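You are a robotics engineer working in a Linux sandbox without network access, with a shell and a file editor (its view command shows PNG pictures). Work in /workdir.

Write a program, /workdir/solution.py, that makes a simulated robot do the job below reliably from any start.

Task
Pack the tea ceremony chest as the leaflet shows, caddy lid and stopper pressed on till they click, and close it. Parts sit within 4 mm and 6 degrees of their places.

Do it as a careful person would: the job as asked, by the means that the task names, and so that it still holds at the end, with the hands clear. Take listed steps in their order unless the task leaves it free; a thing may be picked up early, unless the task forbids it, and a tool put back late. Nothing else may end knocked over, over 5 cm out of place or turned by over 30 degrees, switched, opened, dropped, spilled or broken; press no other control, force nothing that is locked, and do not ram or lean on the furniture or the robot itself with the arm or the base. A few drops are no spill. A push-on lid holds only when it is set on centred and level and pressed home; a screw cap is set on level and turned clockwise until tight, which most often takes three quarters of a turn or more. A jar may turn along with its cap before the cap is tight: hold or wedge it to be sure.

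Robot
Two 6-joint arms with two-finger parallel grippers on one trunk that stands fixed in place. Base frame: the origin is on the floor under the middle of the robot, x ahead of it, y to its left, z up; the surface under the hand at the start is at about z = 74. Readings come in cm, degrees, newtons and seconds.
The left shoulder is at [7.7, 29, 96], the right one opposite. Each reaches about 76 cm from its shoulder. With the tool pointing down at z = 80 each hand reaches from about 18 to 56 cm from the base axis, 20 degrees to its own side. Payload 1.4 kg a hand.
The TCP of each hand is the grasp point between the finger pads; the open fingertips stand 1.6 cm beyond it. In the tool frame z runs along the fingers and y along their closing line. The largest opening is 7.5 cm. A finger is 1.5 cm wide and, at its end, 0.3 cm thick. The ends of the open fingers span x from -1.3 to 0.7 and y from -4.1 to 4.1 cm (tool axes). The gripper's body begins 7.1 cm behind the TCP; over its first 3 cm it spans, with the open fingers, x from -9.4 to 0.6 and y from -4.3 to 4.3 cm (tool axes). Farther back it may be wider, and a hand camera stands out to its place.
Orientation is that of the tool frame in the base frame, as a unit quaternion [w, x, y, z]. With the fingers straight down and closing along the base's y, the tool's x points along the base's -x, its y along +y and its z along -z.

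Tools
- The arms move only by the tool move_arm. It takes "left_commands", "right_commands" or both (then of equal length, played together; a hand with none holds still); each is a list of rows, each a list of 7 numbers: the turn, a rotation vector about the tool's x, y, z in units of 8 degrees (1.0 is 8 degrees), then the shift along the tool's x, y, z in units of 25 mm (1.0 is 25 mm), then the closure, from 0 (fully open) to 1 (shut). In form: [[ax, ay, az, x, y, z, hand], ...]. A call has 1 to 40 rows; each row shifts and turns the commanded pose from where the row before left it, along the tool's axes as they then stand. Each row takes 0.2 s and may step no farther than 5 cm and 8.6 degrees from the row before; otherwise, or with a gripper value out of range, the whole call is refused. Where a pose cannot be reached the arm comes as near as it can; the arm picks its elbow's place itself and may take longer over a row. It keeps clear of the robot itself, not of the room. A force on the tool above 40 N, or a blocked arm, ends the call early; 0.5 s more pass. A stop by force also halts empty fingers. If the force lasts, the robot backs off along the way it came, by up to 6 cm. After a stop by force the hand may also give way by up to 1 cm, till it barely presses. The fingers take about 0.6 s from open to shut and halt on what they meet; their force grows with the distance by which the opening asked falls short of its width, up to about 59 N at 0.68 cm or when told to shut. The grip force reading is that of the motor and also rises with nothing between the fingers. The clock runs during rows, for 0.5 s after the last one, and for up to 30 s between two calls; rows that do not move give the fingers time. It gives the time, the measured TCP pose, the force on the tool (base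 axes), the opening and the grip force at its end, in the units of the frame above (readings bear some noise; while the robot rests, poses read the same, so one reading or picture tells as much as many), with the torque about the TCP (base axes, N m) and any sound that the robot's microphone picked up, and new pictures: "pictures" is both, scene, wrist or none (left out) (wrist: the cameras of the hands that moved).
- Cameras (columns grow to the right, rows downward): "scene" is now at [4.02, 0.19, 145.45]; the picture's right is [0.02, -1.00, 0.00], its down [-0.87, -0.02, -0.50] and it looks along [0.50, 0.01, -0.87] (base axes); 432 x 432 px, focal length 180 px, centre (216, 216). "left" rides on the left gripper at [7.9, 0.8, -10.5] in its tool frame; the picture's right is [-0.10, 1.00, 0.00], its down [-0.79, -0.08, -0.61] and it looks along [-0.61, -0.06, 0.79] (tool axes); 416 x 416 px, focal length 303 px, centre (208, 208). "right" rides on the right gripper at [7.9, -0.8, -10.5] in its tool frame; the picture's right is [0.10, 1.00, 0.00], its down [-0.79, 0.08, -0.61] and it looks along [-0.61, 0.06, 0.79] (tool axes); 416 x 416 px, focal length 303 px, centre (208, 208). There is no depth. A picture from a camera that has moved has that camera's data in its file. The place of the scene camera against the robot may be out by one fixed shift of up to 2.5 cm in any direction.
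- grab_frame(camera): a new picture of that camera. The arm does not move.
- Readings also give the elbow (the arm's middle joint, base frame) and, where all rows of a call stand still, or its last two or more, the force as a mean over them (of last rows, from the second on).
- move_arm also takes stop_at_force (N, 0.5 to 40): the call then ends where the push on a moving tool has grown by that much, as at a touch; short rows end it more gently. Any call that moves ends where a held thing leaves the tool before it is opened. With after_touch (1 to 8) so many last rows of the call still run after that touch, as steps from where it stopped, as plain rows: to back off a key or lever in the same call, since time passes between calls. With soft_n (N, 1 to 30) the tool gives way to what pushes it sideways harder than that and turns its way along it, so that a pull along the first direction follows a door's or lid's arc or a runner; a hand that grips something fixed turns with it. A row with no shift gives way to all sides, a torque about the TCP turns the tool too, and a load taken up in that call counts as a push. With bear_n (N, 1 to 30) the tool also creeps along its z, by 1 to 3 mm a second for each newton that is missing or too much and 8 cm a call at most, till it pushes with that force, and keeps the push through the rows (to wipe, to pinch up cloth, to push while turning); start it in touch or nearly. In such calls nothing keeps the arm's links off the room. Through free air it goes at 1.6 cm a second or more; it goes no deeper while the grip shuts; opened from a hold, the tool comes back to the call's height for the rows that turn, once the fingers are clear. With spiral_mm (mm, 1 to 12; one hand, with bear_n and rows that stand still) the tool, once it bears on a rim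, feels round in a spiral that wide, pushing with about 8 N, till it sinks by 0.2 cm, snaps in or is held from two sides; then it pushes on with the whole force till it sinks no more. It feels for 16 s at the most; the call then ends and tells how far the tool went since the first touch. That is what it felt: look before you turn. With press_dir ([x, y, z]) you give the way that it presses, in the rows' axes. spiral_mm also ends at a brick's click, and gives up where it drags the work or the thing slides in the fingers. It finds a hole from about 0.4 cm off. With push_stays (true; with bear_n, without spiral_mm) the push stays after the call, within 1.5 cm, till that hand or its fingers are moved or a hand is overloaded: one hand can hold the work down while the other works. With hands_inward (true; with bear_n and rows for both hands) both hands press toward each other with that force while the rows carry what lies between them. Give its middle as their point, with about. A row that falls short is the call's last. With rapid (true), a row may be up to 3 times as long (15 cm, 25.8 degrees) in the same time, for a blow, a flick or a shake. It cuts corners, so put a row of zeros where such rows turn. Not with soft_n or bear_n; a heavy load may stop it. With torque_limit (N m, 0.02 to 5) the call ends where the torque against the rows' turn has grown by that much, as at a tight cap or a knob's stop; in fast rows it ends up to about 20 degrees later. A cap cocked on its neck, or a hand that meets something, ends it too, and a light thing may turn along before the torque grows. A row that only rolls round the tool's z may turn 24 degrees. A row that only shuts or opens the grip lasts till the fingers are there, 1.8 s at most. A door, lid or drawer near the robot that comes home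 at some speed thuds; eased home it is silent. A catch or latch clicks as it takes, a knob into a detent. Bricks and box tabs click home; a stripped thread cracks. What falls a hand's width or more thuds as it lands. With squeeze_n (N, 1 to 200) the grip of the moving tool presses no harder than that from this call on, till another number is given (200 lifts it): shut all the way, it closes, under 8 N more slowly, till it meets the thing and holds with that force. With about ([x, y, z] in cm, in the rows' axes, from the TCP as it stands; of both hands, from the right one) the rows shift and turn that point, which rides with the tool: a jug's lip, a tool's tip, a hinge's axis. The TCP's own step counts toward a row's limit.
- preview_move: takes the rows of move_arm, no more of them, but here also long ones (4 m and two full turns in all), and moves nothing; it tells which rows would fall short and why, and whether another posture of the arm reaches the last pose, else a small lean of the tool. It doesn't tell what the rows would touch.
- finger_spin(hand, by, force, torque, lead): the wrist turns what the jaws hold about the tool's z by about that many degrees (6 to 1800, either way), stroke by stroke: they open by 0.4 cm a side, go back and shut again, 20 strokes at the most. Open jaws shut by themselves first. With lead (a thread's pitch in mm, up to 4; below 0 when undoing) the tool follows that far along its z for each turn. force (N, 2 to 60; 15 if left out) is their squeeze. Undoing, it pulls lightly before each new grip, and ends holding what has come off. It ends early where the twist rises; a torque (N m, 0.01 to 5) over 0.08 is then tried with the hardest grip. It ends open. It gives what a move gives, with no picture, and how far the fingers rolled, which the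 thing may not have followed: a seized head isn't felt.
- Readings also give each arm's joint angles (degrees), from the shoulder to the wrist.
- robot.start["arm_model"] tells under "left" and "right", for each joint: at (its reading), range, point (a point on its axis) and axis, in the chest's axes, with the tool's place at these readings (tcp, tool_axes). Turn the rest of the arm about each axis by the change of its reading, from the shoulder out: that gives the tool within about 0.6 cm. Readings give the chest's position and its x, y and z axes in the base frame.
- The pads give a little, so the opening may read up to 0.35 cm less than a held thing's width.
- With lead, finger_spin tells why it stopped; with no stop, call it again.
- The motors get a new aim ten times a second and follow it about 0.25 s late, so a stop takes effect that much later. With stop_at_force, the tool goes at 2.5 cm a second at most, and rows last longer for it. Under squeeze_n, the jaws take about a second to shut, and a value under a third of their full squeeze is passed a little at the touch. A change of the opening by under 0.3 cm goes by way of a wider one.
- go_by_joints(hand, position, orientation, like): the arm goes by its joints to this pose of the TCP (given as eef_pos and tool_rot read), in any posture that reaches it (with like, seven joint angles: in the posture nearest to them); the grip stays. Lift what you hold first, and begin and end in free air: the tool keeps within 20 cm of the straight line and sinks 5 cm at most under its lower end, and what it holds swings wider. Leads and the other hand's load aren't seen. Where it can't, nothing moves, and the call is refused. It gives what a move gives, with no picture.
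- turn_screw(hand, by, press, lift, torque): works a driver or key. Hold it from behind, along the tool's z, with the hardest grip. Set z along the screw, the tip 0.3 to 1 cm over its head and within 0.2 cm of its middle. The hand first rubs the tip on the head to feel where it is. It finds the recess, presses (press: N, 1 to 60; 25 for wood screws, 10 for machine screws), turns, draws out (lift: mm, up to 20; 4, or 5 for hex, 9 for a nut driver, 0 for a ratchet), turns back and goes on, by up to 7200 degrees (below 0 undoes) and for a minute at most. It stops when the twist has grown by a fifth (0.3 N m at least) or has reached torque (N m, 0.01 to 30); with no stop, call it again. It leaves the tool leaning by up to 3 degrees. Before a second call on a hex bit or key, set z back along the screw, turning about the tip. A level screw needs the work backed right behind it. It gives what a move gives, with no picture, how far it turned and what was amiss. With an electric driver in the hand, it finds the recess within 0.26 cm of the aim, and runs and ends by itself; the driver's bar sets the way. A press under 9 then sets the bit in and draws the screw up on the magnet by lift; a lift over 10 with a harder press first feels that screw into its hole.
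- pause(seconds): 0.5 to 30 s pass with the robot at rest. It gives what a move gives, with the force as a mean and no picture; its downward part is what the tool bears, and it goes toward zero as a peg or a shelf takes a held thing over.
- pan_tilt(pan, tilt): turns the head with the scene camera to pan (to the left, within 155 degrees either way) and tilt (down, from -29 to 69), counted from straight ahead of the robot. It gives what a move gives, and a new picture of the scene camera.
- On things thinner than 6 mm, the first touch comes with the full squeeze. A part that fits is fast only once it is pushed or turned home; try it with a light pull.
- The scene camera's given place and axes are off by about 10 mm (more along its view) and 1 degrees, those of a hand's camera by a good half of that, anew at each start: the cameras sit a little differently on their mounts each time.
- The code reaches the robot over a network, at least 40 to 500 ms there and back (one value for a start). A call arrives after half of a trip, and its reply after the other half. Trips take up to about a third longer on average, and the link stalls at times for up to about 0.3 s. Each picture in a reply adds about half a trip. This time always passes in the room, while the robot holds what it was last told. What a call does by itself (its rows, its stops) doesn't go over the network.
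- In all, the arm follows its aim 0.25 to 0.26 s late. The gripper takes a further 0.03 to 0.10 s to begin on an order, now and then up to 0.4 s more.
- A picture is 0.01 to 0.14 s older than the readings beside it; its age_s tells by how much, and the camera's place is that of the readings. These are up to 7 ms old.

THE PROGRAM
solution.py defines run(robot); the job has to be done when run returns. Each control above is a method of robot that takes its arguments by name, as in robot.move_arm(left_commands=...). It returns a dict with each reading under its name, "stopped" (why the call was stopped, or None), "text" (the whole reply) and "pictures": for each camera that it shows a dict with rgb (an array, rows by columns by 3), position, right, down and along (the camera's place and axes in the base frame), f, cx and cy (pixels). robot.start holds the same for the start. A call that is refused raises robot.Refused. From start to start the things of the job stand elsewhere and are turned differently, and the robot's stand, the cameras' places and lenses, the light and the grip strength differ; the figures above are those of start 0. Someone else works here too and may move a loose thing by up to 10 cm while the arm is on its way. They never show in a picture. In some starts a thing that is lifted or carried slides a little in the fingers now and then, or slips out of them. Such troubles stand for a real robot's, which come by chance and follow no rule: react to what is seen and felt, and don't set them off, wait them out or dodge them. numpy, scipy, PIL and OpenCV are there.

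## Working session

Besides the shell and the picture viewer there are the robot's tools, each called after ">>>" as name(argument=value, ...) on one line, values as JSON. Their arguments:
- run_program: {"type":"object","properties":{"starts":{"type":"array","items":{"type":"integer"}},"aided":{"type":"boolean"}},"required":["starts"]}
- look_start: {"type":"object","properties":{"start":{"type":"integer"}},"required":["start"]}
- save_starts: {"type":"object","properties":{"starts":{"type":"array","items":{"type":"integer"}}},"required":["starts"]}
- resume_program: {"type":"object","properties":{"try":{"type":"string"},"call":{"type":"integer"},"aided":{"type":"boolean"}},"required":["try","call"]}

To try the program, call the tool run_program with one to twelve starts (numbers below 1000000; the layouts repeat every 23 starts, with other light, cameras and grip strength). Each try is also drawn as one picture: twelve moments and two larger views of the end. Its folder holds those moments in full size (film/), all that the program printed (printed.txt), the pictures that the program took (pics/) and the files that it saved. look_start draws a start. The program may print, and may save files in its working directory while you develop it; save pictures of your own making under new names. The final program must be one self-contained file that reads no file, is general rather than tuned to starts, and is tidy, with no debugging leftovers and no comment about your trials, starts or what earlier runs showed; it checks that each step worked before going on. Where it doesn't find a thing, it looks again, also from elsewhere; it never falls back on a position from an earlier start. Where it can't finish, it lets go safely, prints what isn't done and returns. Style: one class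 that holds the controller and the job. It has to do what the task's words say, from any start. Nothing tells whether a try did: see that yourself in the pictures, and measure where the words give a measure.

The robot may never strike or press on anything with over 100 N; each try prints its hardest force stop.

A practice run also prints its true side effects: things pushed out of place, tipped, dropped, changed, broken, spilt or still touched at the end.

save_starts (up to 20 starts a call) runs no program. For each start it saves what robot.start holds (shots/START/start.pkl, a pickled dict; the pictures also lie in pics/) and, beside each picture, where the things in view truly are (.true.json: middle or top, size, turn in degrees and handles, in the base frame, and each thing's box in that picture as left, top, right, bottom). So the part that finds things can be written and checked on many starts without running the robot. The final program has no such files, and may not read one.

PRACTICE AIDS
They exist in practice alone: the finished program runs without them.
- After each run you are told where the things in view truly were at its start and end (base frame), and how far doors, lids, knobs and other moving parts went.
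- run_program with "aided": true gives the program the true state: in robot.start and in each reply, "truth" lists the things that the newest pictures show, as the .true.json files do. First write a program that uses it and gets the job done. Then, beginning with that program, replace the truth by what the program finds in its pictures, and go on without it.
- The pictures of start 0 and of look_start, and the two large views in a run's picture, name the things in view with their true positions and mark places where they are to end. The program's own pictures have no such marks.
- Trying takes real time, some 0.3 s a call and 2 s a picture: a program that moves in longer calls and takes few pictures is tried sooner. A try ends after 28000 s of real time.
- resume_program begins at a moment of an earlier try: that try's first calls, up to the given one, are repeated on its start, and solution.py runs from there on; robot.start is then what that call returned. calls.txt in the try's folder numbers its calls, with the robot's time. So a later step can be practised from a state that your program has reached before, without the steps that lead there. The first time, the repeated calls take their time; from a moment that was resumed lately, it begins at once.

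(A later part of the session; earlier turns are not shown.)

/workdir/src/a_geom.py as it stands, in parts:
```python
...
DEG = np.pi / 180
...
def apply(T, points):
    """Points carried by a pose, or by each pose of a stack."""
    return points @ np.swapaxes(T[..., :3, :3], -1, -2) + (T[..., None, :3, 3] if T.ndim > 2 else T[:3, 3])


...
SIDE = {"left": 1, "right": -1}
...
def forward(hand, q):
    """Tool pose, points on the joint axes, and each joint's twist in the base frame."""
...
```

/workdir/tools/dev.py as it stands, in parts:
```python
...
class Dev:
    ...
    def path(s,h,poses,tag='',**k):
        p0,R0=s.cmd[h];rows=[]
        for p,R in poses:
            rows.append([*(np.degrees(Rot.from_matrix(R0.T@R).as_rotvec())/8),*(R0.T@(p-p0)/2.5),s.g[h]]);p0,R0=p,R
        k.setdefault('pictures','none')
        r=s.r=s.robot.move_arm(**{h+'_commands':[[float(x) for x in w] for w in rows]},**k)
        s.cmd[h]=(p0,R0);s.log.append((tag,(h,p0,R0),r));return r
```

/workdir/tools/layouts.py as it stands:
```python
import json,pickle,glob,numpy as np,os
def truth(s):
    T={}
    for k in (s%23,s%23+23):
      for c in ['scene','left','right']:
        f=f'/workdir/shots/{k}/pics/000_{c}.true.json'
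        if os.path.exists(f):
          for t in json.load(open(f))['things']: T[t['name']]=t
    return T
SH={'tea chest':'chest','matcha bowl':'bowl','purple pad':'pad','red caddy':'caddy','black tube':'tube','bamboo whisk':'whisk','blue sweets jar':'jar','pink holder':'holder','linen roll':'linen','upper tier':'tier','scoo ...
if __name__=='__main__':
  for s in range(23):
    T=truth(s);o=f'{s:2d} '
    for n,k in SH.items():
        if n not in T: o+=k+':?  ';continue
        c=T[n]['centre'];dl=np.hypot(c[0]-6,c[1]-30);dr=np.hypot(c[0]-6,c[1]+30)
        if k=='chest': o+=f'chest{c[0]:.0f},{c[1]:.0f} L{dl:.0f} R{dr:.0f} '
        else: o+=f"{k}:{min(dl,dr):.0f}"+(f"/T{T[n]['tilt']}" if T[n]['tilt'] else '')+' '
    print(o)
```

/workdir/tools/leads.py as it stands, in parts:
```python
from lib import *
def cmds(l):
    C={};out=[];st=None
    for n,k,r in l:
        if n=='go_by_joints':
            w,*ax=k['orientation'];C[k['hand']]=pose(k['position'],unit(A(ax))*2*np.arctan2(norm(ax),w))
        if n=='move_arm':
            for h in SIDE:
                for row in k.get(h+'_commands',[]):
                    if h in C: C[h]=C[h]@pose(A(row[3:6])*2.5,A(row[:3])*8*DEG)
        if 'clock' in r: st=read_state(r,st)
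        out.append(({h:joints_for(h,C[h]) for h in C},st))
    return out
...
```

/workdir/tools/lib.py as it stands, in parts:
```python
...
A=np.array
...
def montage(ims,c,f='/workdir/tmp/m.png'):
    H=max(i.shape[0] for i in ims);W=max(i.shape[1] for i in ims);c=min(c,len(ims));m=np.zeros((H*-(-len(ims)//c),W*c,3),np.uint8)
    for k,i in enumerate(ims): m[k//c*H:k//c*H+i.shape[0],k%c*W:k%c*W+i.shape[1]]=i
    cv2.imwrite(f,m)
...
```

```bash
cd /workdir && python tools/layouts.py && ls runs/014_start102 runs/014_start102/pics | head -60 && cat shots/0/pics/000_scene.true.json | head -60
```

```text
 0 chest53,2 L55 R57 bowl:46 pad:55 caddy:31 tube:31/T16 whisk:24 jar:24 holder:20 linen:47 tier:47 case:33 fan:27 lid:40 cap:39/T16 stopper:58 
 1 chest53,2 L55 R57 bowl:49 pad:68 caddy:35 tube:54 whisk:40 jar:38 holder:26 linen:26 tier:47 case:35 fan:26 lid:40 cap:26/T22 stopper:21 
 2 chest53,2 L55 R57 bowl:47 pad:26 caddy:38 tube:54 whisk:36 jar:50 holder:26 linen:25 tier:47 case:33 fan:20/T90 lid:40 cap:37 stopper:31 
 3 chest53,2 L55 R57 bowl:47 pad:46/T21 caddy:38 tube:58/T16 whisk:37 jar:59 holder:21 linen:19 tier:47 case:34 fan:29 lid:39 cap:26 stopper:41 
 4 chest53,5 L53 R58 bowl:37 pad:45 caddy:39 tube:28 whisk:53 jar:45 holder:22 linen:52 tier:46 case:33 fan:29 lid:39 cap:57 stopper:24 
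 5 chest57,10 L55 R65 bowl:52 pad:52 caddy:61 tube:43/T21 whisk:28 jar:35 holder:26 linen:49 tier:51 case:39 fan:31 lid:39 cap:30 stopper:29 
 6 chest58,-3 L62 R59 bowl:41 pad:70 caddy:29 tube:55 whisk:51 jar:43 holder:25 linen:53 tier:53 case:40 fan:37 lid:43 cap:40 stopper:29 
 7 chest53,2 L55 R57 bowl:51 pad:57/T20 caddy:33 tube:49 whisk:20 jar:26 holder:23 linen:27 tier:47 case:34 fan:27 lid:40 cap:37 stopper:50 
 8 chest53,-3 L57 R54 bowl:45 pad:45 caddy:27 tube:61/T90 whisk:29 jar:35 holder:48 linen:41 tier:51 case:35 fan:31 lid:40 cap:24/T13 stopper:33 
 9 chest53,-2 L57 R54 bowl:46 pad:48 caddy:34 tube:53 whisk:44 jar:19/T21 holder:?  linen:35 tier:40 case:23 fan:28 lid:40 cap:33 stopper:26/T90 
10 chest53,12 L50 R63 bowl:51 pad:68 caddy:23/T80 tube:35 whisk:50 jar:59 holder:35 linen:43 tier:47 case:40 fan:22 lid:34 cap:40 stopper:61 
11 chest53,2 L55 R57 bowl:46 pad:41 caddy:57/T22 tube:26 whisk:49 jar:36 holder:33 linen:20 tier:47 case:34 fan:24 lid:40 cap:25/T19 stopper:38 
12 chest58,-14 L68 R54 bowl:50 pad:56 caddy:37 tube:68/T90 whisk:43/T95 jar:49 holder:27 linen:29 tier:56 case:46 fan:37 lid:37 cap:44 stopper:36 
13 chest53,2 L55 R57 bowl:47 pad:56 caddy:44 tube:58/T17 whisk:32 jar:30 holder:34 linen:22 tier:47 case:35/T7 fan:25 lid:40 cap:43 stopper:32 
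14 chest58,-8 L64 R56 bowl:50 pad:31/T24 caddy:40 tube:67/T90 whisk:27 jar:38 holder:46 linen:39 tier:54 case:41 fan:28/T6 lid:40 cap:62 stopper:60 
15 chest58,7 L57 R64 bowl:53 pad:49 caddy:42 tube:29/T16 whisk:67/T95 jar:42/T90 holder:33 linen:59 tier:52 case:43/T7 fan:32 lid:41 cap:29/T20 stopper:34 
16 chest58,-3 L62 R59 bowl:55 pad:56 caddy:42 tube:41 whisk:33 jar:31 holder:44 linen:51 tier:53 case:40 fan:32 lid:43 cap:63/T14 stopper:51 
17 chest58,7 L57 R64 bowl:53 pad:58 caddy:44 tube:28 whisk:56 jar:31/T23 holder:25/T90 linen:29/T90 tier:52 case:40 fan:32 lid:41 cap:34 stopper:49 
18 chest53,-3 L57 R54 bowl:46 pad:56 caddy:36 tube:27 whisk:41 jar:26 holder:22 linen:40 tier:48 case:37 fan:32 lid:40 cap:63 stopper:31 
19 chest53,2 L55 R57 bowl:55 pad:51 caddy:28 tube:30 whisk:20 jar:51 holder:23 linen:42 tier:47 case:35 fan:27 lid:40 cap:44 stopper:45 
20 chest57,-3 L61 R58 bowl:50 pad:45 caddy:37 tube:33 whisk:31 jar:64/T90 holder:27 linen:47/T90 tier:52 case:40 fan:36 lid:43 cap:39 stopper:28 
21 chest58,-3 L62 R59 bowl:63 pad:51 caddy:41 tube:50 whisk:40 jar:28 holder:28 linen:57 tier:53 case:40 fan:35 lid:43 cap:58 stopper:37 
22 chest58,7 L57 R64 bowl:44 pad:53 caddy:45 tube:?  whisk:34 jar:28 holder:41 linen:63 tier:52 case:40 fan:33 lid:41 cap:62/T24 stopper:36 
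runs/014_start102:
calls.txt
film
film.png
log.pkl
pics
printed.txt
solution.py

runs/014_start102/pics:
000_left.json
000_left.png
000_right.json
000_right.png
000_scene.json
000_scene.png
004_left.json
004_left.png
004_right.json
004_right.png
007_left.json
007_left.png
007_right.json
007_right.png
009_left.json
009_left.png
009_right.json
009_right.png
012_left.json
012_left.png
012_right.json
012_right.png
014_left.json
014_left.png
014_right.json
014_right.png
017_left.json
017_left.png
017_right.json
017_right.png
019_left.json
019_left.png
019_right.json
019_right.png
022_left.json
022_left.png
022_right.json
022_right.png
025_left.json
025_left.png
025_right.json
025_right.png
027_left.json
027_left.png
027_right.json
027_right.png
030_left.json
030_left.png
030_right.json
030_right.png
{"time_s": 0.0, "things": [{"name": "tea chest", "centre": [53.0, 2.0, 79.3], "size": [22.2, 15.0, 8.6], "yaw": -90.0, "tilt": 0, "foot_top_z": [75.0, 83.6], "box": [185, 173, 234, 211]}, {"name": "matcha bowl", "centre": [50.7, -19.8, 77.8], "size": [9.6, 9.6, 5.6], "yaw": -92.0, "tilt": 0, "foot_top_z": [75.0, 80.6], "box": [250, 192, 260, 207]}, {"name": "purple pad", "centre": [61.2, -28.2, 75.4], "size": [4.2, 4.2, 0.9], "yaw": -44.0, "tilt": 0, "foot_top_z": [75.0, 75.9]}, {"name": "red caddy", "centre": [35.5, -21.2, 76.6], "size": [4.6, 4.6, 3.2], "yaw": -111.0, "tilt": 0, "foot_top_z": [75.0, 78.2], "box": [256, 223, 267, 234]}, {"name": "black tube", "centre": [36.3, -37.4, 76.9], "size": [4.0, 4.0, 5.0], "yaw": 83.0, "tilt": 16, "foot_top_z": [73.9, 79.9], "box": [290, 221, 306, 234]}, {"name": "bamboo whisk", "centre": [30.2, -30.0, 78.4], "size": [3.0, 3.0, 6.8], "yaw": -21.0, "tilt": 0, "foot_top_z": [75.0, 81.8], "box": [279, 234, 290, 245]}, {"name": "blue sweets jar",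 "centre": [27.6, -19.4, 77.5], "size": [3.8, 3.8, 5.0], "yaw": 174.0, "tilt": 0, "foot_top_z": [75.0, 80.0], "box": [253, 241, 264, 252]}, {"name": "pink holder", "centre": [26.1, 27.4, 76.0], "size": [2.6, 2.6, 4.0], "yaw": -70.0, "tilt": 0, "foot_top_z": [74.0, 78.0], "box": [140, 245, 150, 254]}, {"name": "linen roll", "centre": [52.1, -37.2, 77.0], "size": [1.7, 1.7, 6.0], "yaw": 94.0, "tilt": 0, "foot_top_z": [74.0, 80.0], "box": [288, 192, 295, 202]}, {"name": "upper tier", "centre": [53.0, 27.2, 76.6], "size": [22.2, 15.0, 3.2], "yaw": -90.0, "tilt": 0, "foot_top_z": [75.0, 78.2], "box": [128, 180, 180, 209]}, {"name": "scoop case", "centre": [38.1, 36.6, 75.8], "size": [17.0, 1.8, 1.7], "yaw": 78.0, "tilt": 0, "foot_top_z": [75.0, 76.7], "box": [111, 217, 138, 227]}, {"name": "folded hand fan", "centre": [33.0, 28.0, 75.8], "size": [17.0, 1.8, 1.6], "yaw": -90.0, "tilt": 0, "foot_top_z": [75.0, 76.6], "box": [126, 231, 167, 237]}, {"name": "chest lid", "centre": [35.0, 2.0, 76.3], "size": [22.2, 15.0, 2.6], "yaw": -90.0, "tilt": 0, "foot_top_z": [75.0, 77.6], "box": [180, 215, 234, 247]}, {"name": "caddy lid", "centre": [44.8, -36.5, 75.6], "size": [4.7, 4.7, 2.0], "yaw": 123.0, "tilt": 16, "foot_top_z": [73.7, 77.5], "box": [285, 207, 296, 217]}, {"name": "straw stopper", "centre": [63.8, -33.7, 75.1], "size": [1.8, 1.8, 2.2], "yaw": -162.0, "tilt": 0, "foot_top_z": [74.0, 76.2]}, {"name": "green work board", "centre": [44.5, 2.0, 74.9], "size": [74.0, 34.0, 1.8], "yaw": -90.0, "tilt": 0, "foot_top_z": [74.0, 75.8], "box": [119, 184, 295, 249]}]}
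```

View /workdir/start0/pics/000_scene.png

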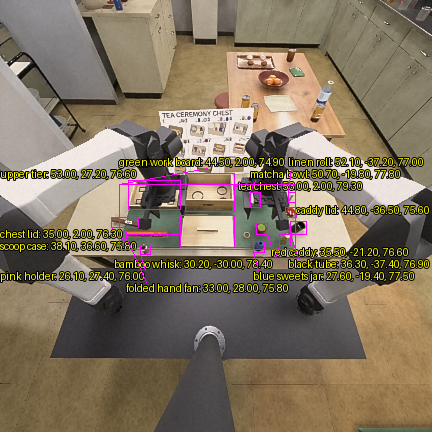

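```bash
cd /workdir && cat > /tmp/v.py <<'E'
exec(open('/workdir/tools/lib.py').read())
l=pickle.load(open('runs/014_start107/log.pkl','rb'))
ims=[r['pictures']['right']['rgb'][::-1,::-1,::-1] for n,k,r in l if 'right' in r.get('pictures',{})]
montage(ims[1:13],4)
print([ (n,round(r.get('clock',0),1)) for n,k,r in l])
E
python /tmp/v.py
```

```text
[('start', 0.0), ('go_by_joints', 1.0), ('go_by_joints', 2.7), ('move_arm', 4.2), ('move_arm', 5.1), ('move_arm', 7.6), ('move_arm', 8.5), ('move_arm', 11.2), ('move_arm', 12.2), ('move_arm', 14.9), ('move_arm', 15.8), ('move_arm', 18.4), ('move_arm', 19.3), ('move_arm', 22.2), ('move_arm', 23.1), ('move_arm', 26.1), ('move_arm', 27.0), ('move_arm', 29.3), ('move_arm', 30.2), ('move_arm', 35.3), ('move_arm', 36.2), ('move_arm', 40.4), ('move_arm', 41.3), ('move_arm', 43.6), ('move_arm', 44.6), ('move_arm', 49.7), ('move_arm', 50.6), ('move_arm', 54.4), ('pan_tilt', 55.7)]
```

View /workdir/tmp/m.png

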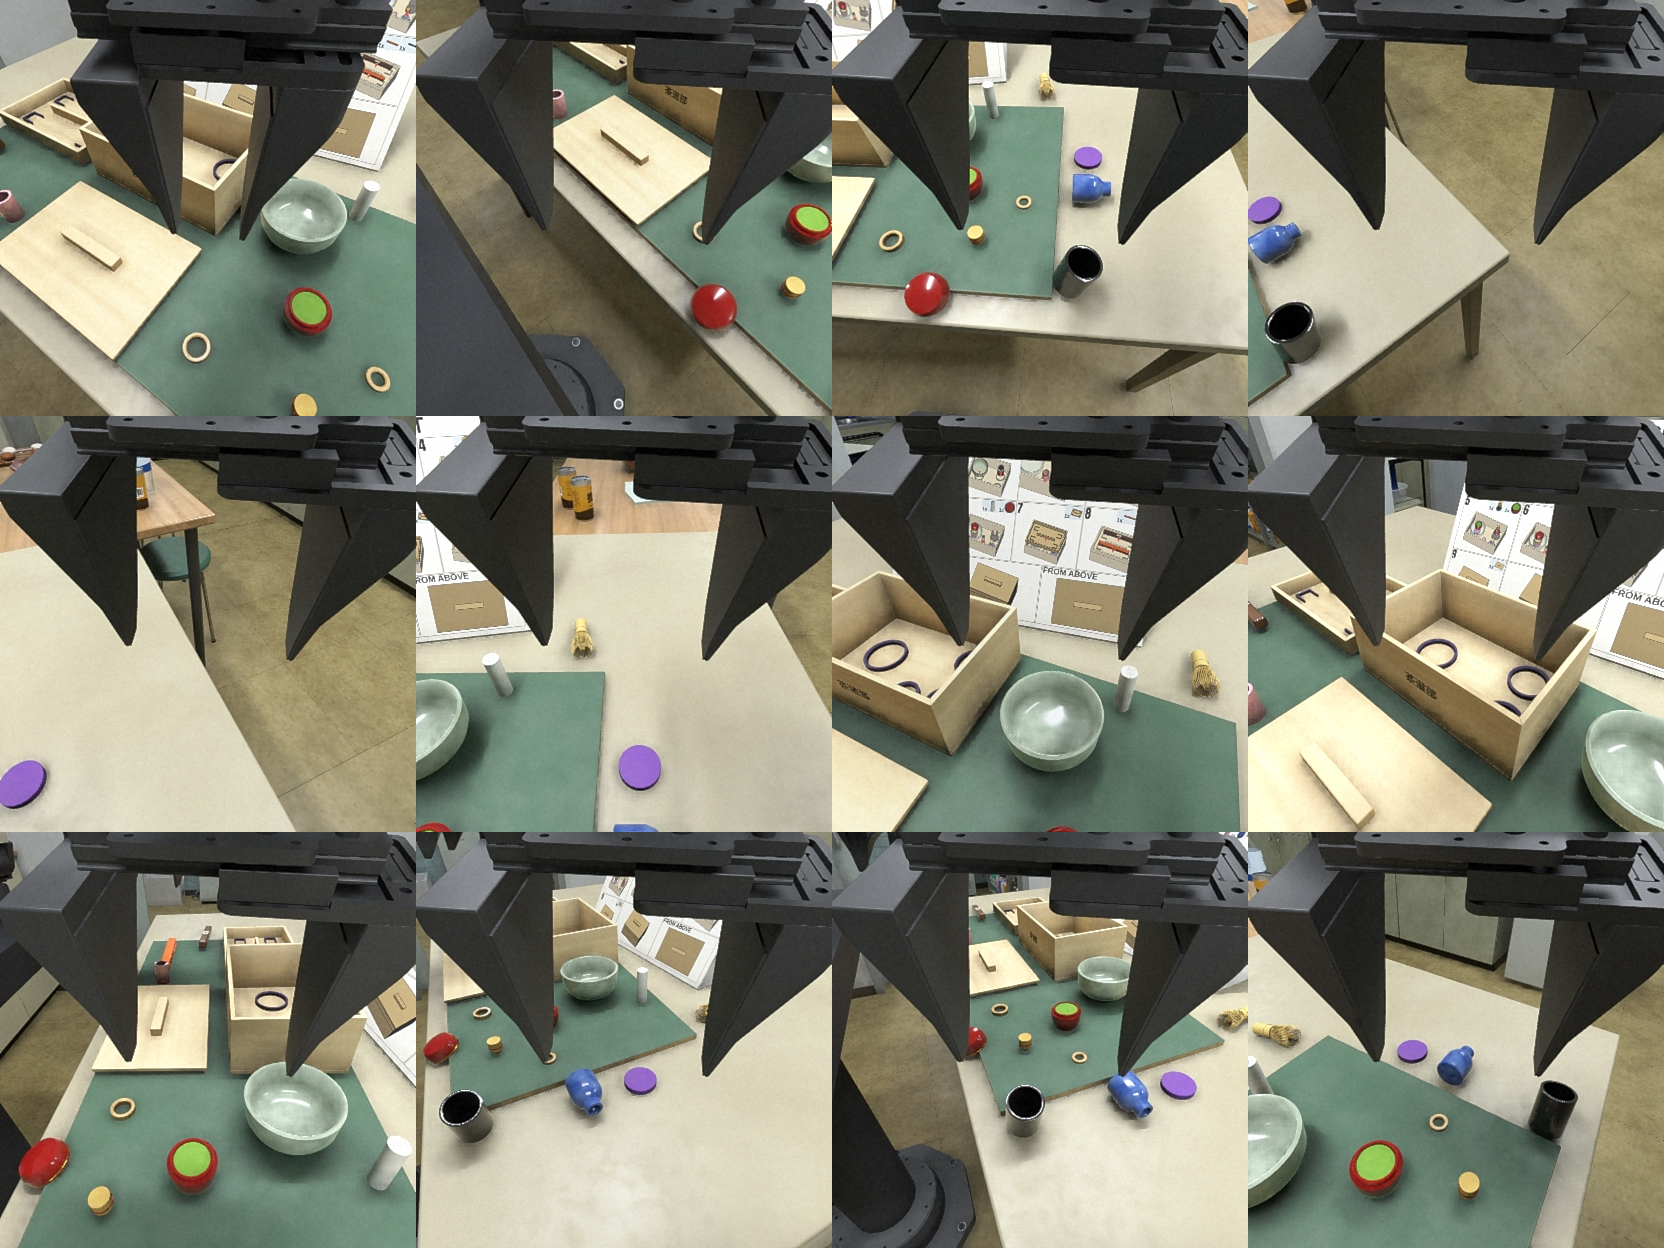

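```bash
cd /workdir && cat tools/leads.py && cat old/x1.py && cat > /tmp/g.py <<'E'
exec(open('/workdir/tools/lib.py').read())
src=open('/workdir/tools/leads.py').read()
exec(src[src.index('def cmds'):].split('\nif ')[0].split('\nfor ')[0])
def load(hand,q):
    T,p,tw=forward(hand,q)
    pts=[(p[1]+p[2])/2,(p[2]+p[3])/2,(p[3]+p[4])/2,p[4],apply(T,A([-3.5,0,-10.]))]
    m=[1.4,1.0,.45,.4,.75];first=[1,2,3,4,5]
    tau=np.zeros(6)
    for x,mm,f in zip(pts,m,first):
        v=tw[:3].T+np.cross(tw[3:].T,x)
        tau[:f+1]+=(v[:,2]*mm*.0981)[:f+1]
    return tau
for run_ in ['014_start102','014_start107']:
    l=pickle.load(open(f'runs/{run_}/log.pkl','rb'))
    C=list(cmds(l))
    print(run_,type(C[0]),len(C),len(l))
    print(C[5] if not isinstance(C[5],tuple) else [type(x) for x in C[5]])
E
python /tmp/g.py
```

```text
from lib import *
def cmds(l):
    C={};out=[];st=None
    for n,k,r in l:
        if n=='go_by_joints':
            w,*ax=k['orientation'];C[k['hand']]=pose(k['position'],unit(A(ax))*2*np.arctan2(norm(ax),w))
        if n=='move_arm':
            for h in SIDE:
                for row in k.get(h+'_commands',[]):
                    if h in C: C[h]=C[h]@pose(A(row[3:6])*2.5,A(row[:3])*8*DEG)
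        if 'clock' in r: st=read_state(r,st)
        out.append(({h:joints_for(h,C[h]) for h in C},st))
    return out
if __name__=='__main__':
  l=pickle.load(open(sys.argv[1]+'/log.pkl','rb'));o=cmds(l)
  for h in SIDE:
    for i in range(2,len(l)-1):
        c,s=o[i];d=(s.q[h]-o[i-1][1].q[h])/DEG;print(h[0],i,d.round().astype(int),(c[h]-s.q[h])/DEG,len(l[i][1].get(h+'_commands',[])),round(l[i][2]['clock']-l[i-1][2]['clock'],1))
def run(robot):
    P=Packer(robot);h='right';rng=np.random.default_rng(0);OFF=np.array([.05,.22,.09,-.19,.37,1.8])*DEG
    J=lambda T:joints_for(h,T)-OFF
    now=lambda:forward(h,P.state.q[h]+OFF)[0]
    def line(T,free=True,**k):
        T0=now();d=twist_of(inverse(T0)@T)
        return P.follow({h:paced(h,[J(T0@nudge(d*t)) for t in np.linspace(0,1,9)],**k)},free)
    P.anchor('left',joints_for('left',parked('left')));T=aim((40,-8,90),.6,.3);P.anchor(h,J(T));P.arms[h].opening=0
    line(shifted(T,(0,0,-1)));q=P.state.q[h]+[DEG,0,0,0,0,0];P.follow({h:[q]})
    for i in range(8): P.send({h:[P.arms[h].command+[.04*DEG,0,0,0,0,0]]})
    line(shifted(T,(0,0,-2)));d=J(shifted(T,(0,0,-2.04)))-J(shifted(T,(0,0,-2)))
    for i in range(8): P.send({h:[P.arms[h].command+d]})
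    for k in range(5):
        T=aim(np.array([40,-8,90])+rng.uniform(-3,3,3),.6+rng.uniform(-.3,.3),.3);o=[]
        for i in range(4): line(T);o.append((now()-T)[:3,3])
        print(*o)
    line(aim((42,-50,90),0,0))
    for hd,pt in((-.5,0),(-1.9,.6)):
        T=aim((42,-50,76),hd,pt);line(shifted(T,(0,0,5)));line(T);line(T)
        for z in(.7,1.4,2.1,2.8,3.5):
            r,ok=P.send({h:[J(shifted(T,(0,0,-z)))]*4});print(z,r.get(h+'_mean force'),r[h+'_moment'],(now()-T)[:3,3],(P.arms[h].command-P.state.q[h])/DEG,r['stopped'] or '')
            if not ok or norm(r[h+'_wrist_force'])>27: break
        line(shifted(T,(0,0,5)),False)
    T=aim((0,0,0),0,.8);T=placed(T,np.array([31.9,-27.4,75.9])-T[:3,:3]@[.6,0,1.55])
    line(aim((35,-45,90),0,.8));line(shifted(T,(0,0,10)));line(shifted(T,(0,0,1)));line(shifted(T,(0,0,1)));line(shifted(T,(0,0,-.5)),False);robot.grab_frame(camera=h)
    P.follow({h:[J(shifted(T,(-x,0,-.5))) for x in np.arange(0,3.1,.3)]},False,pictures='wrist');print((now()-T)[:3,3])
    line(shifted(T,(-3,0,10)),False);robot.grab_frame(camera='scene')
014_start102 <class 'tuple'> 29 29
[<class 'dict'>, <class 'types.SimpleNamespace'>]
014_start107 <class 'tuple'> 29 29
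[<class 'dict'>, <class 'types.SimpleNamespace'>]
```

```bash
cd /workdir && cat > /tmp/g.py <<'E'
import sys;sys.path.insert(0,'/workdir/tools')
from leads import *
def load(hand,q):
    T,p,tw=forward(hand,q)
    pts=[(p[1]+p[2])/2,(p[2]+p[3])/2,(p[3]+p[4])/2,p[4],apply(T,A([-3.5,0,-10.]))]
    m=[1.4,1.0,.45,.4,.75];first=[1,2,3,4,5]
    tau=np.zeros(6)
    for x,mm,f in zip(pts,m,first):
        v=tw[:3].T+np.cross(tw[3:].T,x)
        tau[:f+1]+=(v[:,2]*mm*.0981)[:f+1]
    return tau
for run_ in ['014_start102','014_start107','011_start100','012_start101']:
    l=pickle.load(open(f'runs/{run_}/log.pkl','rb'));o=cmds(l)
    for h in SIDE:
        R=[]
        for i in range(3,len(l)-1):
            c,s=o[i];d=(s.q[h]-o[i-1][1].q[h])/DEG
            if abs(d).max()>2: R.append((d,(c[h]-s.q[h])/DEG,load(h,s.q[h]),s.q[h]/DEG))
        d,lead,tau,q=map(A,zip(*R));out=[]
        for j in range(6):
            k=abs(d[:,j])>1.5;w=np.sign(d[k,j]);t=tau[k,j]
            X0=np.c_[1+0*w,w];X=np.c_[X0,t,w*abs(t)]
            b0=np.linalg.lstsq(X0,lead[k,j],rcond=None)[0];b=np.linalg.lstsq(X,lead[k,j],rcond=None)[0]
            out.append('J%d %s %.2f>%.2f'%(j+1,b,(lead[k,j]-X0@b0).std(),(lead[k,j]-X@b).std()))
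        print(run_[-3:],h[0],' | '.join(out))
print(np.c_[d[:,1],lead[:,1],tau[:,1],d[:,2],lead[:,2],tau[:,2],q[:,2],d[:,4],lead[:,4],tau[:,4]])
E
python /tmp/g.py
```

```text
102 l J1 [-0.01  0.15  0.    0.  ] 0.14>0.14 | J2 [ 0.94  0.86  0.08 -0.03] 0.42>0.40 | J3 [ 4.02 19.01  0.86 -3.6 ] 0.45>0.39 | J4 [-0.02  0.42  1.29 -0.95] 0.21>0.15 | J5 [  0.16   0.89  15.15 -22.56] 0.12>0.00 | J6 [ -0.1    0.19 371.99 810.12] 0.13>0.03
102 r J1 [-0.05  0.36  0.    0.  ] 0.17>0.17 | J2 [0.01 0.57 0.01 0.01] 0.14>0.14 | J3 [-15.2    8.22  -2.9   -1.52] 0.57>0.36 | J4 [ 0.    0.51  0.21 -0.34] 0.25>0.25 | J5 [ 0.23  0.96 -5.44 -4.54] 0.14>0.00 | J6 [  0.12   0.4  326.    92.87] 0.11>0.06
107 l J1 [-0.07  0.42  0.    0.  ] 0.20>0.20 | J2 [0.22 0.59 0.04 0.02] 0.22>0.20 | J3 [-7.87  7.86 -1.49 -1.45] 0.34>0.29 | J4 [-0.    0.28 -1.26  0.06] 0.32>0.27 | J5 [-0.12  0.44  1.73  1.57] 0.04>0.00 | J6 [  0.02   0.35 385.42 257.12] 0.09>0.05
107 r J1 [-0.09  0.28  0.    0.  ] 0.11>0.11 | J2 [ 0.19  0.9   0.05 -0.03] 0.36>0.33 | J3 [-7.48  9.03 -1.45 -1.66] 0.52>0.47 | J4 [ 0.03  0.87  0.87 -0.63] 0.21>0.18 | J5 [  0.12   0.86  16.58 -24.43] 0.12>0.00 | J6 [  -0.11    0.21  997.86 1081.52] 0.19>0.01
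100 l J1 [-0.   0.4  0.   0. ] 0.14>0.14 | J2 [ 1.43  0.79  0.2  -0.01] 0.49>0.35 | J3 [-8.9  26.6  -1.75 -5.07] 0.64>0.39 | J4 [-0.08  0.3   2.08 -0.79] 0.41>0.33 | J5 [ 0.07  0.66 -0.52 -0.46] 0.01>0.00 | J6 [  -0.12   -0.03  420.34 1998.53] 0.39>0.22
100 r J1 [0.02 0.38 0.   0.  ] 0.19>0.19 | J2 [-0.53  0.24 -0.04  0.06] 0.38>0.35 | J3 [13.31 -6.67  2.57  1.39] 0.62>0.55 | J4 [ 0.11  0.74 -0.04  0.3 ] 0.44>0.44 | J5 [ 0.17  0.93 -4.05 -3.18] 0.10>0.00 | J6 [   -0.18     1.04   482.15 -2041.87] 0.27>0.05
101 l J1 [0.09 0.2  0.   0.  ] 0.15>0.15 | J2 [-0.02  0.95  0.01 -0.02] 0.17>0.16 | J3 [17.16  2.42  3.27 -0.43] 0.49>0.42 | J4 [-0.22  0.72 -1.37 -0.94] 0.41>0.29 | J5 [0.01 0.33 3.69 0.49] 0.12>0.00 | J6 [   0.1     0.34 -143.38   99.47] 0.08>0.06
101 r J1 [0.01 0.26 0.   0.  ] 0.06>0.06 | J2 [0.29 0.38 0.06 0.03] 0.17>0.09 | J3 [-8.53  8.14 -1.65 -1.52] 0.39>0.30 | J4 [ 0.03  0.47  1.48 -2.59] 0.39>0.28 | J5 [-0.03  0.56 -0.88 -0.77] 0.02>0.00 | J6 [  -0.33    0.2  -634.98 -366.92] 0.36>0.32
[[-23.62  -0.54  -6.09  34.41   0.32  -5.12 102.21   0.48   0.12   0.  ]
 [ -6.22  -0.45  -5.17   6.51   0.39  -5.13 108.72  -0.46  -0.5   -0.  ]
 [  5.07   0.54  -5.88  -4.84  -0.61  -5.09 103.88   0.39  -0.43   0.  ]
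 [ 36.53   0.4  -11.03 -53.94   0.92  -5.33  49.94  -0.52  -0.31  -0.  ]
 [  1.44   0.82 -11.24  -1.07  -0.91  -5.37  48.87   0.01   0.57  -0.  ]
 [  1.     0.55 -11.37  -2.25   0.01  -5.4   46.62  -0.02   0.73  -0.  ]
 [  0.84   0.63 -11.55  -0.33  -0.59  -5.49  46.3    0.42   0.4    0.  ]
 [ -5.5   -1.   -10.66  11.33   0.1   -5.21  57.63 -11.5   -0.54  -0.03]
 [  0.59   0.36 -10.69  -2.12  -0.04  -5.17  55.5    1.39   0.3   -0.02]
 [-34.09  -0.84  -6.09  48.21   0.43  -5.18 103.72  -0.43  -0.25  -0.02]
 [ 13.09   0.42  -8.02 -15.9   -0.51  -5.21  87.82  25.22   0.43   0.06]
 [-19.6   -0.53  -5.32  20.41   0.41  -5.37 108.23 -14.62  -0.59   0.  ]]
```

```bash
cd /workdir && cat > /tmp/g.py <<'E'
import sys;sys.path.insert(0,'/workdir/tools')
from leads import *
l=pickle.load(open('runs/013_start2/log.pkl','rb'));o=cmds(l);h='right'
np.set_printoptions(precision=3)
for i in range(4,42):
    c,s=o[i];print(i,(c[h]-o[i-1][0][h])/DEG,A(l[i][2][h+'_eef_pos'])-l[i-1][2][h+'_eef_pos'],np.delete(A(l[i][2][h+'_joint angles'])-l[i-1][2][h+'_joint angles'],2).round(1),((c[h]-s.q[h])/DEG).round(2))
print(l[5][2]['text'])
E
python /tmp/g.py
```

```text
4 [ 1.    -0.975 -0.619  0.574  0.095 -0.49 ] [-0.31  0.46  0.03] [ 0.7  0.  -0.1  0.  -0.1  0. ] [ 0.3  -0.12 -0.07 -0.06  0.2   0.12]
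5 [ 0.04  0.   -0.   -0.    0.    0.  ] [ 0.   -0.01 -0.01] [0. 0. 0. 0. 0. 0.] [ 0.35 -0.13 -0.08 -0.06  0.19  0.13]
6 [ 0.04  0.    0.   -0.    0.    0.  ] [0.   0.01 0.  ] [0. 0. 0. 0. 0. 0.] [ 0.38 -0.13 -0.08 -0.05  0.2   0.12]
7 [ 0.04  0.   -0.    0.    0.    0.  ] [-0.03  0.05  0.  ] [0.1 0.  0.  0.  0.  0. ] [ 0.33 -0.13 -0.07 -0.05  0.19  0.13]
8 [ 0.04 -0.    0.   -0.    0.    0.  ] [0.   0.   0.01] [0. 0. 0. 0. 0. 0.] [ 0.37 -0.12 -0.07 -0.05  0.19  0.13]
9 [ 0.04  0.   -0.    0.    0.    0.  ] [0.   0.06 0.  ] [0.1 0.  0.  0.  0.1 0. ] [ 0.3  -0.14 -0.04 -0.01  0.09  0.13]
10 [ 0.04  0.   -0.   -0.    0.    0.  ] [0.   0.01 0.  ] [0. 0. 0. 0. 0. 0.] [ 0.33 -0.15 -0.03 -0.    0.1   0.12]
11 [ 0.04 -0.    0.   -0.    0.    0.  ] [-0.04  0.06  0.  ] [0.1 0.  0.  0.  0.  0. ] [ 0.27 -0.15 -0.03 -0.    0.1   0.12]
12 [ 0.04  0.   -0.    0.    0.    0.  ] [-0.03  0.05  0.02] [ 0.1  0.   0.   0.  -0.1  0. ] [ 0.26 -0.12 -0.03 -0.01  0.18  0.13]
13 [-1.975  1.683  1.919 -2.495  0.355  0.539] [ 0.49 -0.95 -1.13] [-1.3  0.7  1.7 -2.1  0.5  0.4] [-0.38  0.9   0.21 -0.41  0.02  0.27]
14 [-0.     0.026  0.057 -0.083 -0.    -0.   ] [-0.02 -0.02 -0.12] [-0.1  0.1  0.   0.  -0.1 -0.1] [-0.33  0.76  0.25 -0.48  0.14  0.37]
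15 [ 0.     0.026  0.057 -0.083  0.     0.   ] [ 0.    0.   -0.01] [0.  0.  0.  0.  0.  0.1] [-0.32  0.78  0.3  -0.55  0.14  0.27]
16 [ 0.     0.026  0.057 -0.083  0.     0.   ] [ 0.05  0.02 -0.08] [ 0.   0.2  0.  -0.1  0.  -0.1] [-0.32  0.64  0.4  -0.52  0.13  0.37]
17 [ 0.     0.026  0.057 -0.083  0.     0.   ] [-0.01  0.03 -0.02] [0.  0.  0.  0.  0.  0.1] [-0.35  0.64  0.46 -0.58  0.15  0.27]
18 [-0.     0.026  0.057 -0.083  0.    -0.   ] [-0.01 -0.01 -0.01] [0. 0. 0. 0. 0. 0.] [-0.34  0.66  0.51 -0.67  0.14  0.27]
19 [ 0.     0.026  0.057 -0.083  0.     0.   ] [ 0.03 -0.02 -0.08] [ 0.   0.1  0.1 -0.3  0.   0. ] [-0.3   0.64  0.43 -0.52  0.13  0.27]
20 [-0.     0.026  0.057 -0.083 -0.    -0.   ] [-0.01  0.    0.  ] [ 0.  -0.1  0.   0.   0.   0. ] [-0.31  0.69  0.45 -0.59  0.13  0.27]
21 [ 0.     0.026  0.057 -0.083  0.     0.   ] [ 0.01  0.02 -0.02] [ 0.   0.   0.1 -0.1  0.1  0. ] [-0.36  0.72  0.44 -0.54  0.05  0.26]
22 [-2.021  0.371  0.329  0.277  4.053 13.836] [ 0.6  -1.35 -0.59] [-2.   0.6  0.6 -0.4  3.7 13.8] [-0.34  0.6   0.17  0.07  0.39  0.31]
23 [ 0.576 -1.925 -1.476 -0.668  0.198 -0.446] [0.4  0.36 0.39] [ 0.2 -0.2 -0.6 -0.4  0.2 -0.1] [ 0.01 -1.18 -0.73 -0.18  0.4  -0.04]
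24 [-0.641 -0.081  1.471  1.479 -0.921 -0.431] [-0.17 -0.34  0.13] [-0.3 -0.5  0.4  0.5 -0.3  0. ] [-0.24 -0.78  0.39  0.85 -0.26 -0.47]
25 [ 0.56   1.967 -0.641 -1.266  0.928  0.915] [-0.2  -0.03 -0.36] [ 0.1  0.3  0.3 -0.1  0.3  0. ] [ 0.11  0.86 -0.57 -0.32  0.41  0.44]
26 [  3.303   4.717 -15.521  11.367  -7.043 -21.107] [1.23 3.73 3.46] [  3.1   4.7 -15.2  10.4  -6.2 -20.4] [ 0.32  0.86 -0.87  0.68 -0.44 -0.27]
27 [ 0.216 -0.889 -0.052 -1.263  0.417  0.865] [0.16 0.45 0.36] [ 0.4 -0.1 -0.5 -0.4  0.1  0.4] [ 0.16  0.12 -0.45 -0.23 -0.13  0.2 ]
28 [-0.649  0.875  1.459  1.131 -0.416 -0.907] [-0.4  -0.36 -0.37] [-0.2  0.1  0.4  0.7 -0.3 -0.4] [-0.31  0.84  0.56  0.18 -0.24 -0.31]
29 [-0.007  0.022 -1.201 -1.304  0.898  0.826] [ 0.36  0.01 -0.08] [-0.1  0.3 -0.1 -0.6  0.3  0.3] [-0.16  0.62 -0.5  -0.51  0.34  0.22]
30 [ 2.381 -4.87   2.805  3.062  7.705 25.634] [-2.04  0.11  1.17] [ 2.  -3.2  2.1  2.3  7.5 25.5] [ 0.21 -1.03  0.21  0.24  0.55  0.36]
31 [-0.481 -0.089 -1.244 -1.048  0.159  0.132] [0.48 0.07 0.31] [-0.3  0.  -0.6 -0.3  0.2  0.1] [-0.02 -1.13 -0.42 -0.49  0.53  0.38]
32 [ 0.534 -0.073  1.16   0.915 -0.837 -0.774] [-0.21  0.12  0.07] [ 0.3 -0.3  0.2  0.1 -0.1 -0.1] [ 0.24 -0.96  0.55  0.36 -0.22 -0.29]
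33 [-0.448  1.837  0.094  0.013 -0.085 -0.07 ] [-0.04 -0.21 -0.12] [-0.2  0.1  0.2  0.1  0.  -0.1] [-0.02  0.85  0.45  0.24 -0.3  -0.26]
34 [ -7.869  -4.626   5.522  -4.361  -3.978 -13.163] [ 1.83 -5.2  -0.66] [ -7.6  -3.    5.9  -3.9  -3.7 -12.8] [-0.29 -0.83  0.04 -0.22 -0.58 -0.62]
35 [-0.207  1.815 -1.165  0.986 -0.249 -0.444] [ 0.03 -0.1   0.01] [-0.1  0.1 -0.1  0.2 -0.2 -0.6] [-0.35  0.92 -0.99  0.58 -0.65 -0.46]
36 [-0.062 -0.862 -0.192  0.045 -0.059  0.971] [0.15 0.01 0.28] [-0.2  0.  -0.6  0.4 -0.2  0.2] [-0.22  0.06 -0.57  0.24 -0.5   0.31]
37 [ 0.529  0.861  1.079 -0.854  1.023  0.099] [ 0.    0.12 -0.1 ] [ 0.2  0.   0.2 -0.5  0.1  0.1] [ 0.13  0.93  0.25 -0.18  0.41  0.31]
38 [ 3.52   4.584 -1.645 -3.734 -2.273 -5.559] [-0.08  2.85 -2.75] [ 3.5  4.6 -0.6 -3.5 -1.1 -4.7] [ 0.14  0.86 -0.79 -0.37 -0.76 -0.55]
39 [-0.216 -1.743 -0.118 -0.102 -0.295 -0.115] [0.21 0.21 0.23] [-0.1  0.  -0.4 -0.1 -0.4 -0.3] [-0.03 -0.87 -0.46 -0.34 -0.63 -0.37]
40 [ 0.202 -0.02   1.086  0.76   1.111  0.872] [-0.1  -0.08 -0.03] [0.1 0.  0.  0.2 0.2 0. ] [ 0.11 -0.88  0.58  0.17  0.27  0.51]
41 [-0.424  1.756  0.143 -0.755 -0.998  0.086] [-0.09 -0.18 -0.25] [-0.2  0.1  0.5 -0.2 -0.2  0.2] [-0.08  0.82  0.25 -0.39 -0.54  0.39]
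clock: 6.8
left_eef_pos: [17.38, 54.58, 95.94]
left_tool_rot: [0.068, -0.537, 0.839, 0.048]
left_wrist_force: [1.9, 2.3, 1.7]
left_moment: [0.01, 0.06, 0.0]
left_grip_width: 7.5
left_finger_force: 0.0
left_joint angles: [-64.9, 0.7, 0.0, 107.7, 62.1, 90.5, 0.3]
left_elbow: [7.01, 32.08, 122.39]
right_eef_pos: [39.62, -7.47, 89.19]
right_tool_rot: [0.145, -0.317, 0.936, 0.047]
right_wrist_force: [-0.6, -0.8, -1.2]
right_moment: [0.02, 0.02, 0.04]
right_grip_width: 0.0
right_finger_force: 45.3
right_joint angles: [33.8, 24.9, 0.0, 93.8, 43.8, 89.1, -3.4]
right_elbow: [16.91, -22.69, 119.99]
right joints allow a turn about the tool's z of: [120.0, -120.0]
chest position: [0.0, -0.01, 96.0]
chest axes: [[1.0, 0.0, 0.0], [0.0, 1.0, 0.0], [0.0, 0.0, 1.0]]
head pan, tilt: [0.1, 53.8]
```

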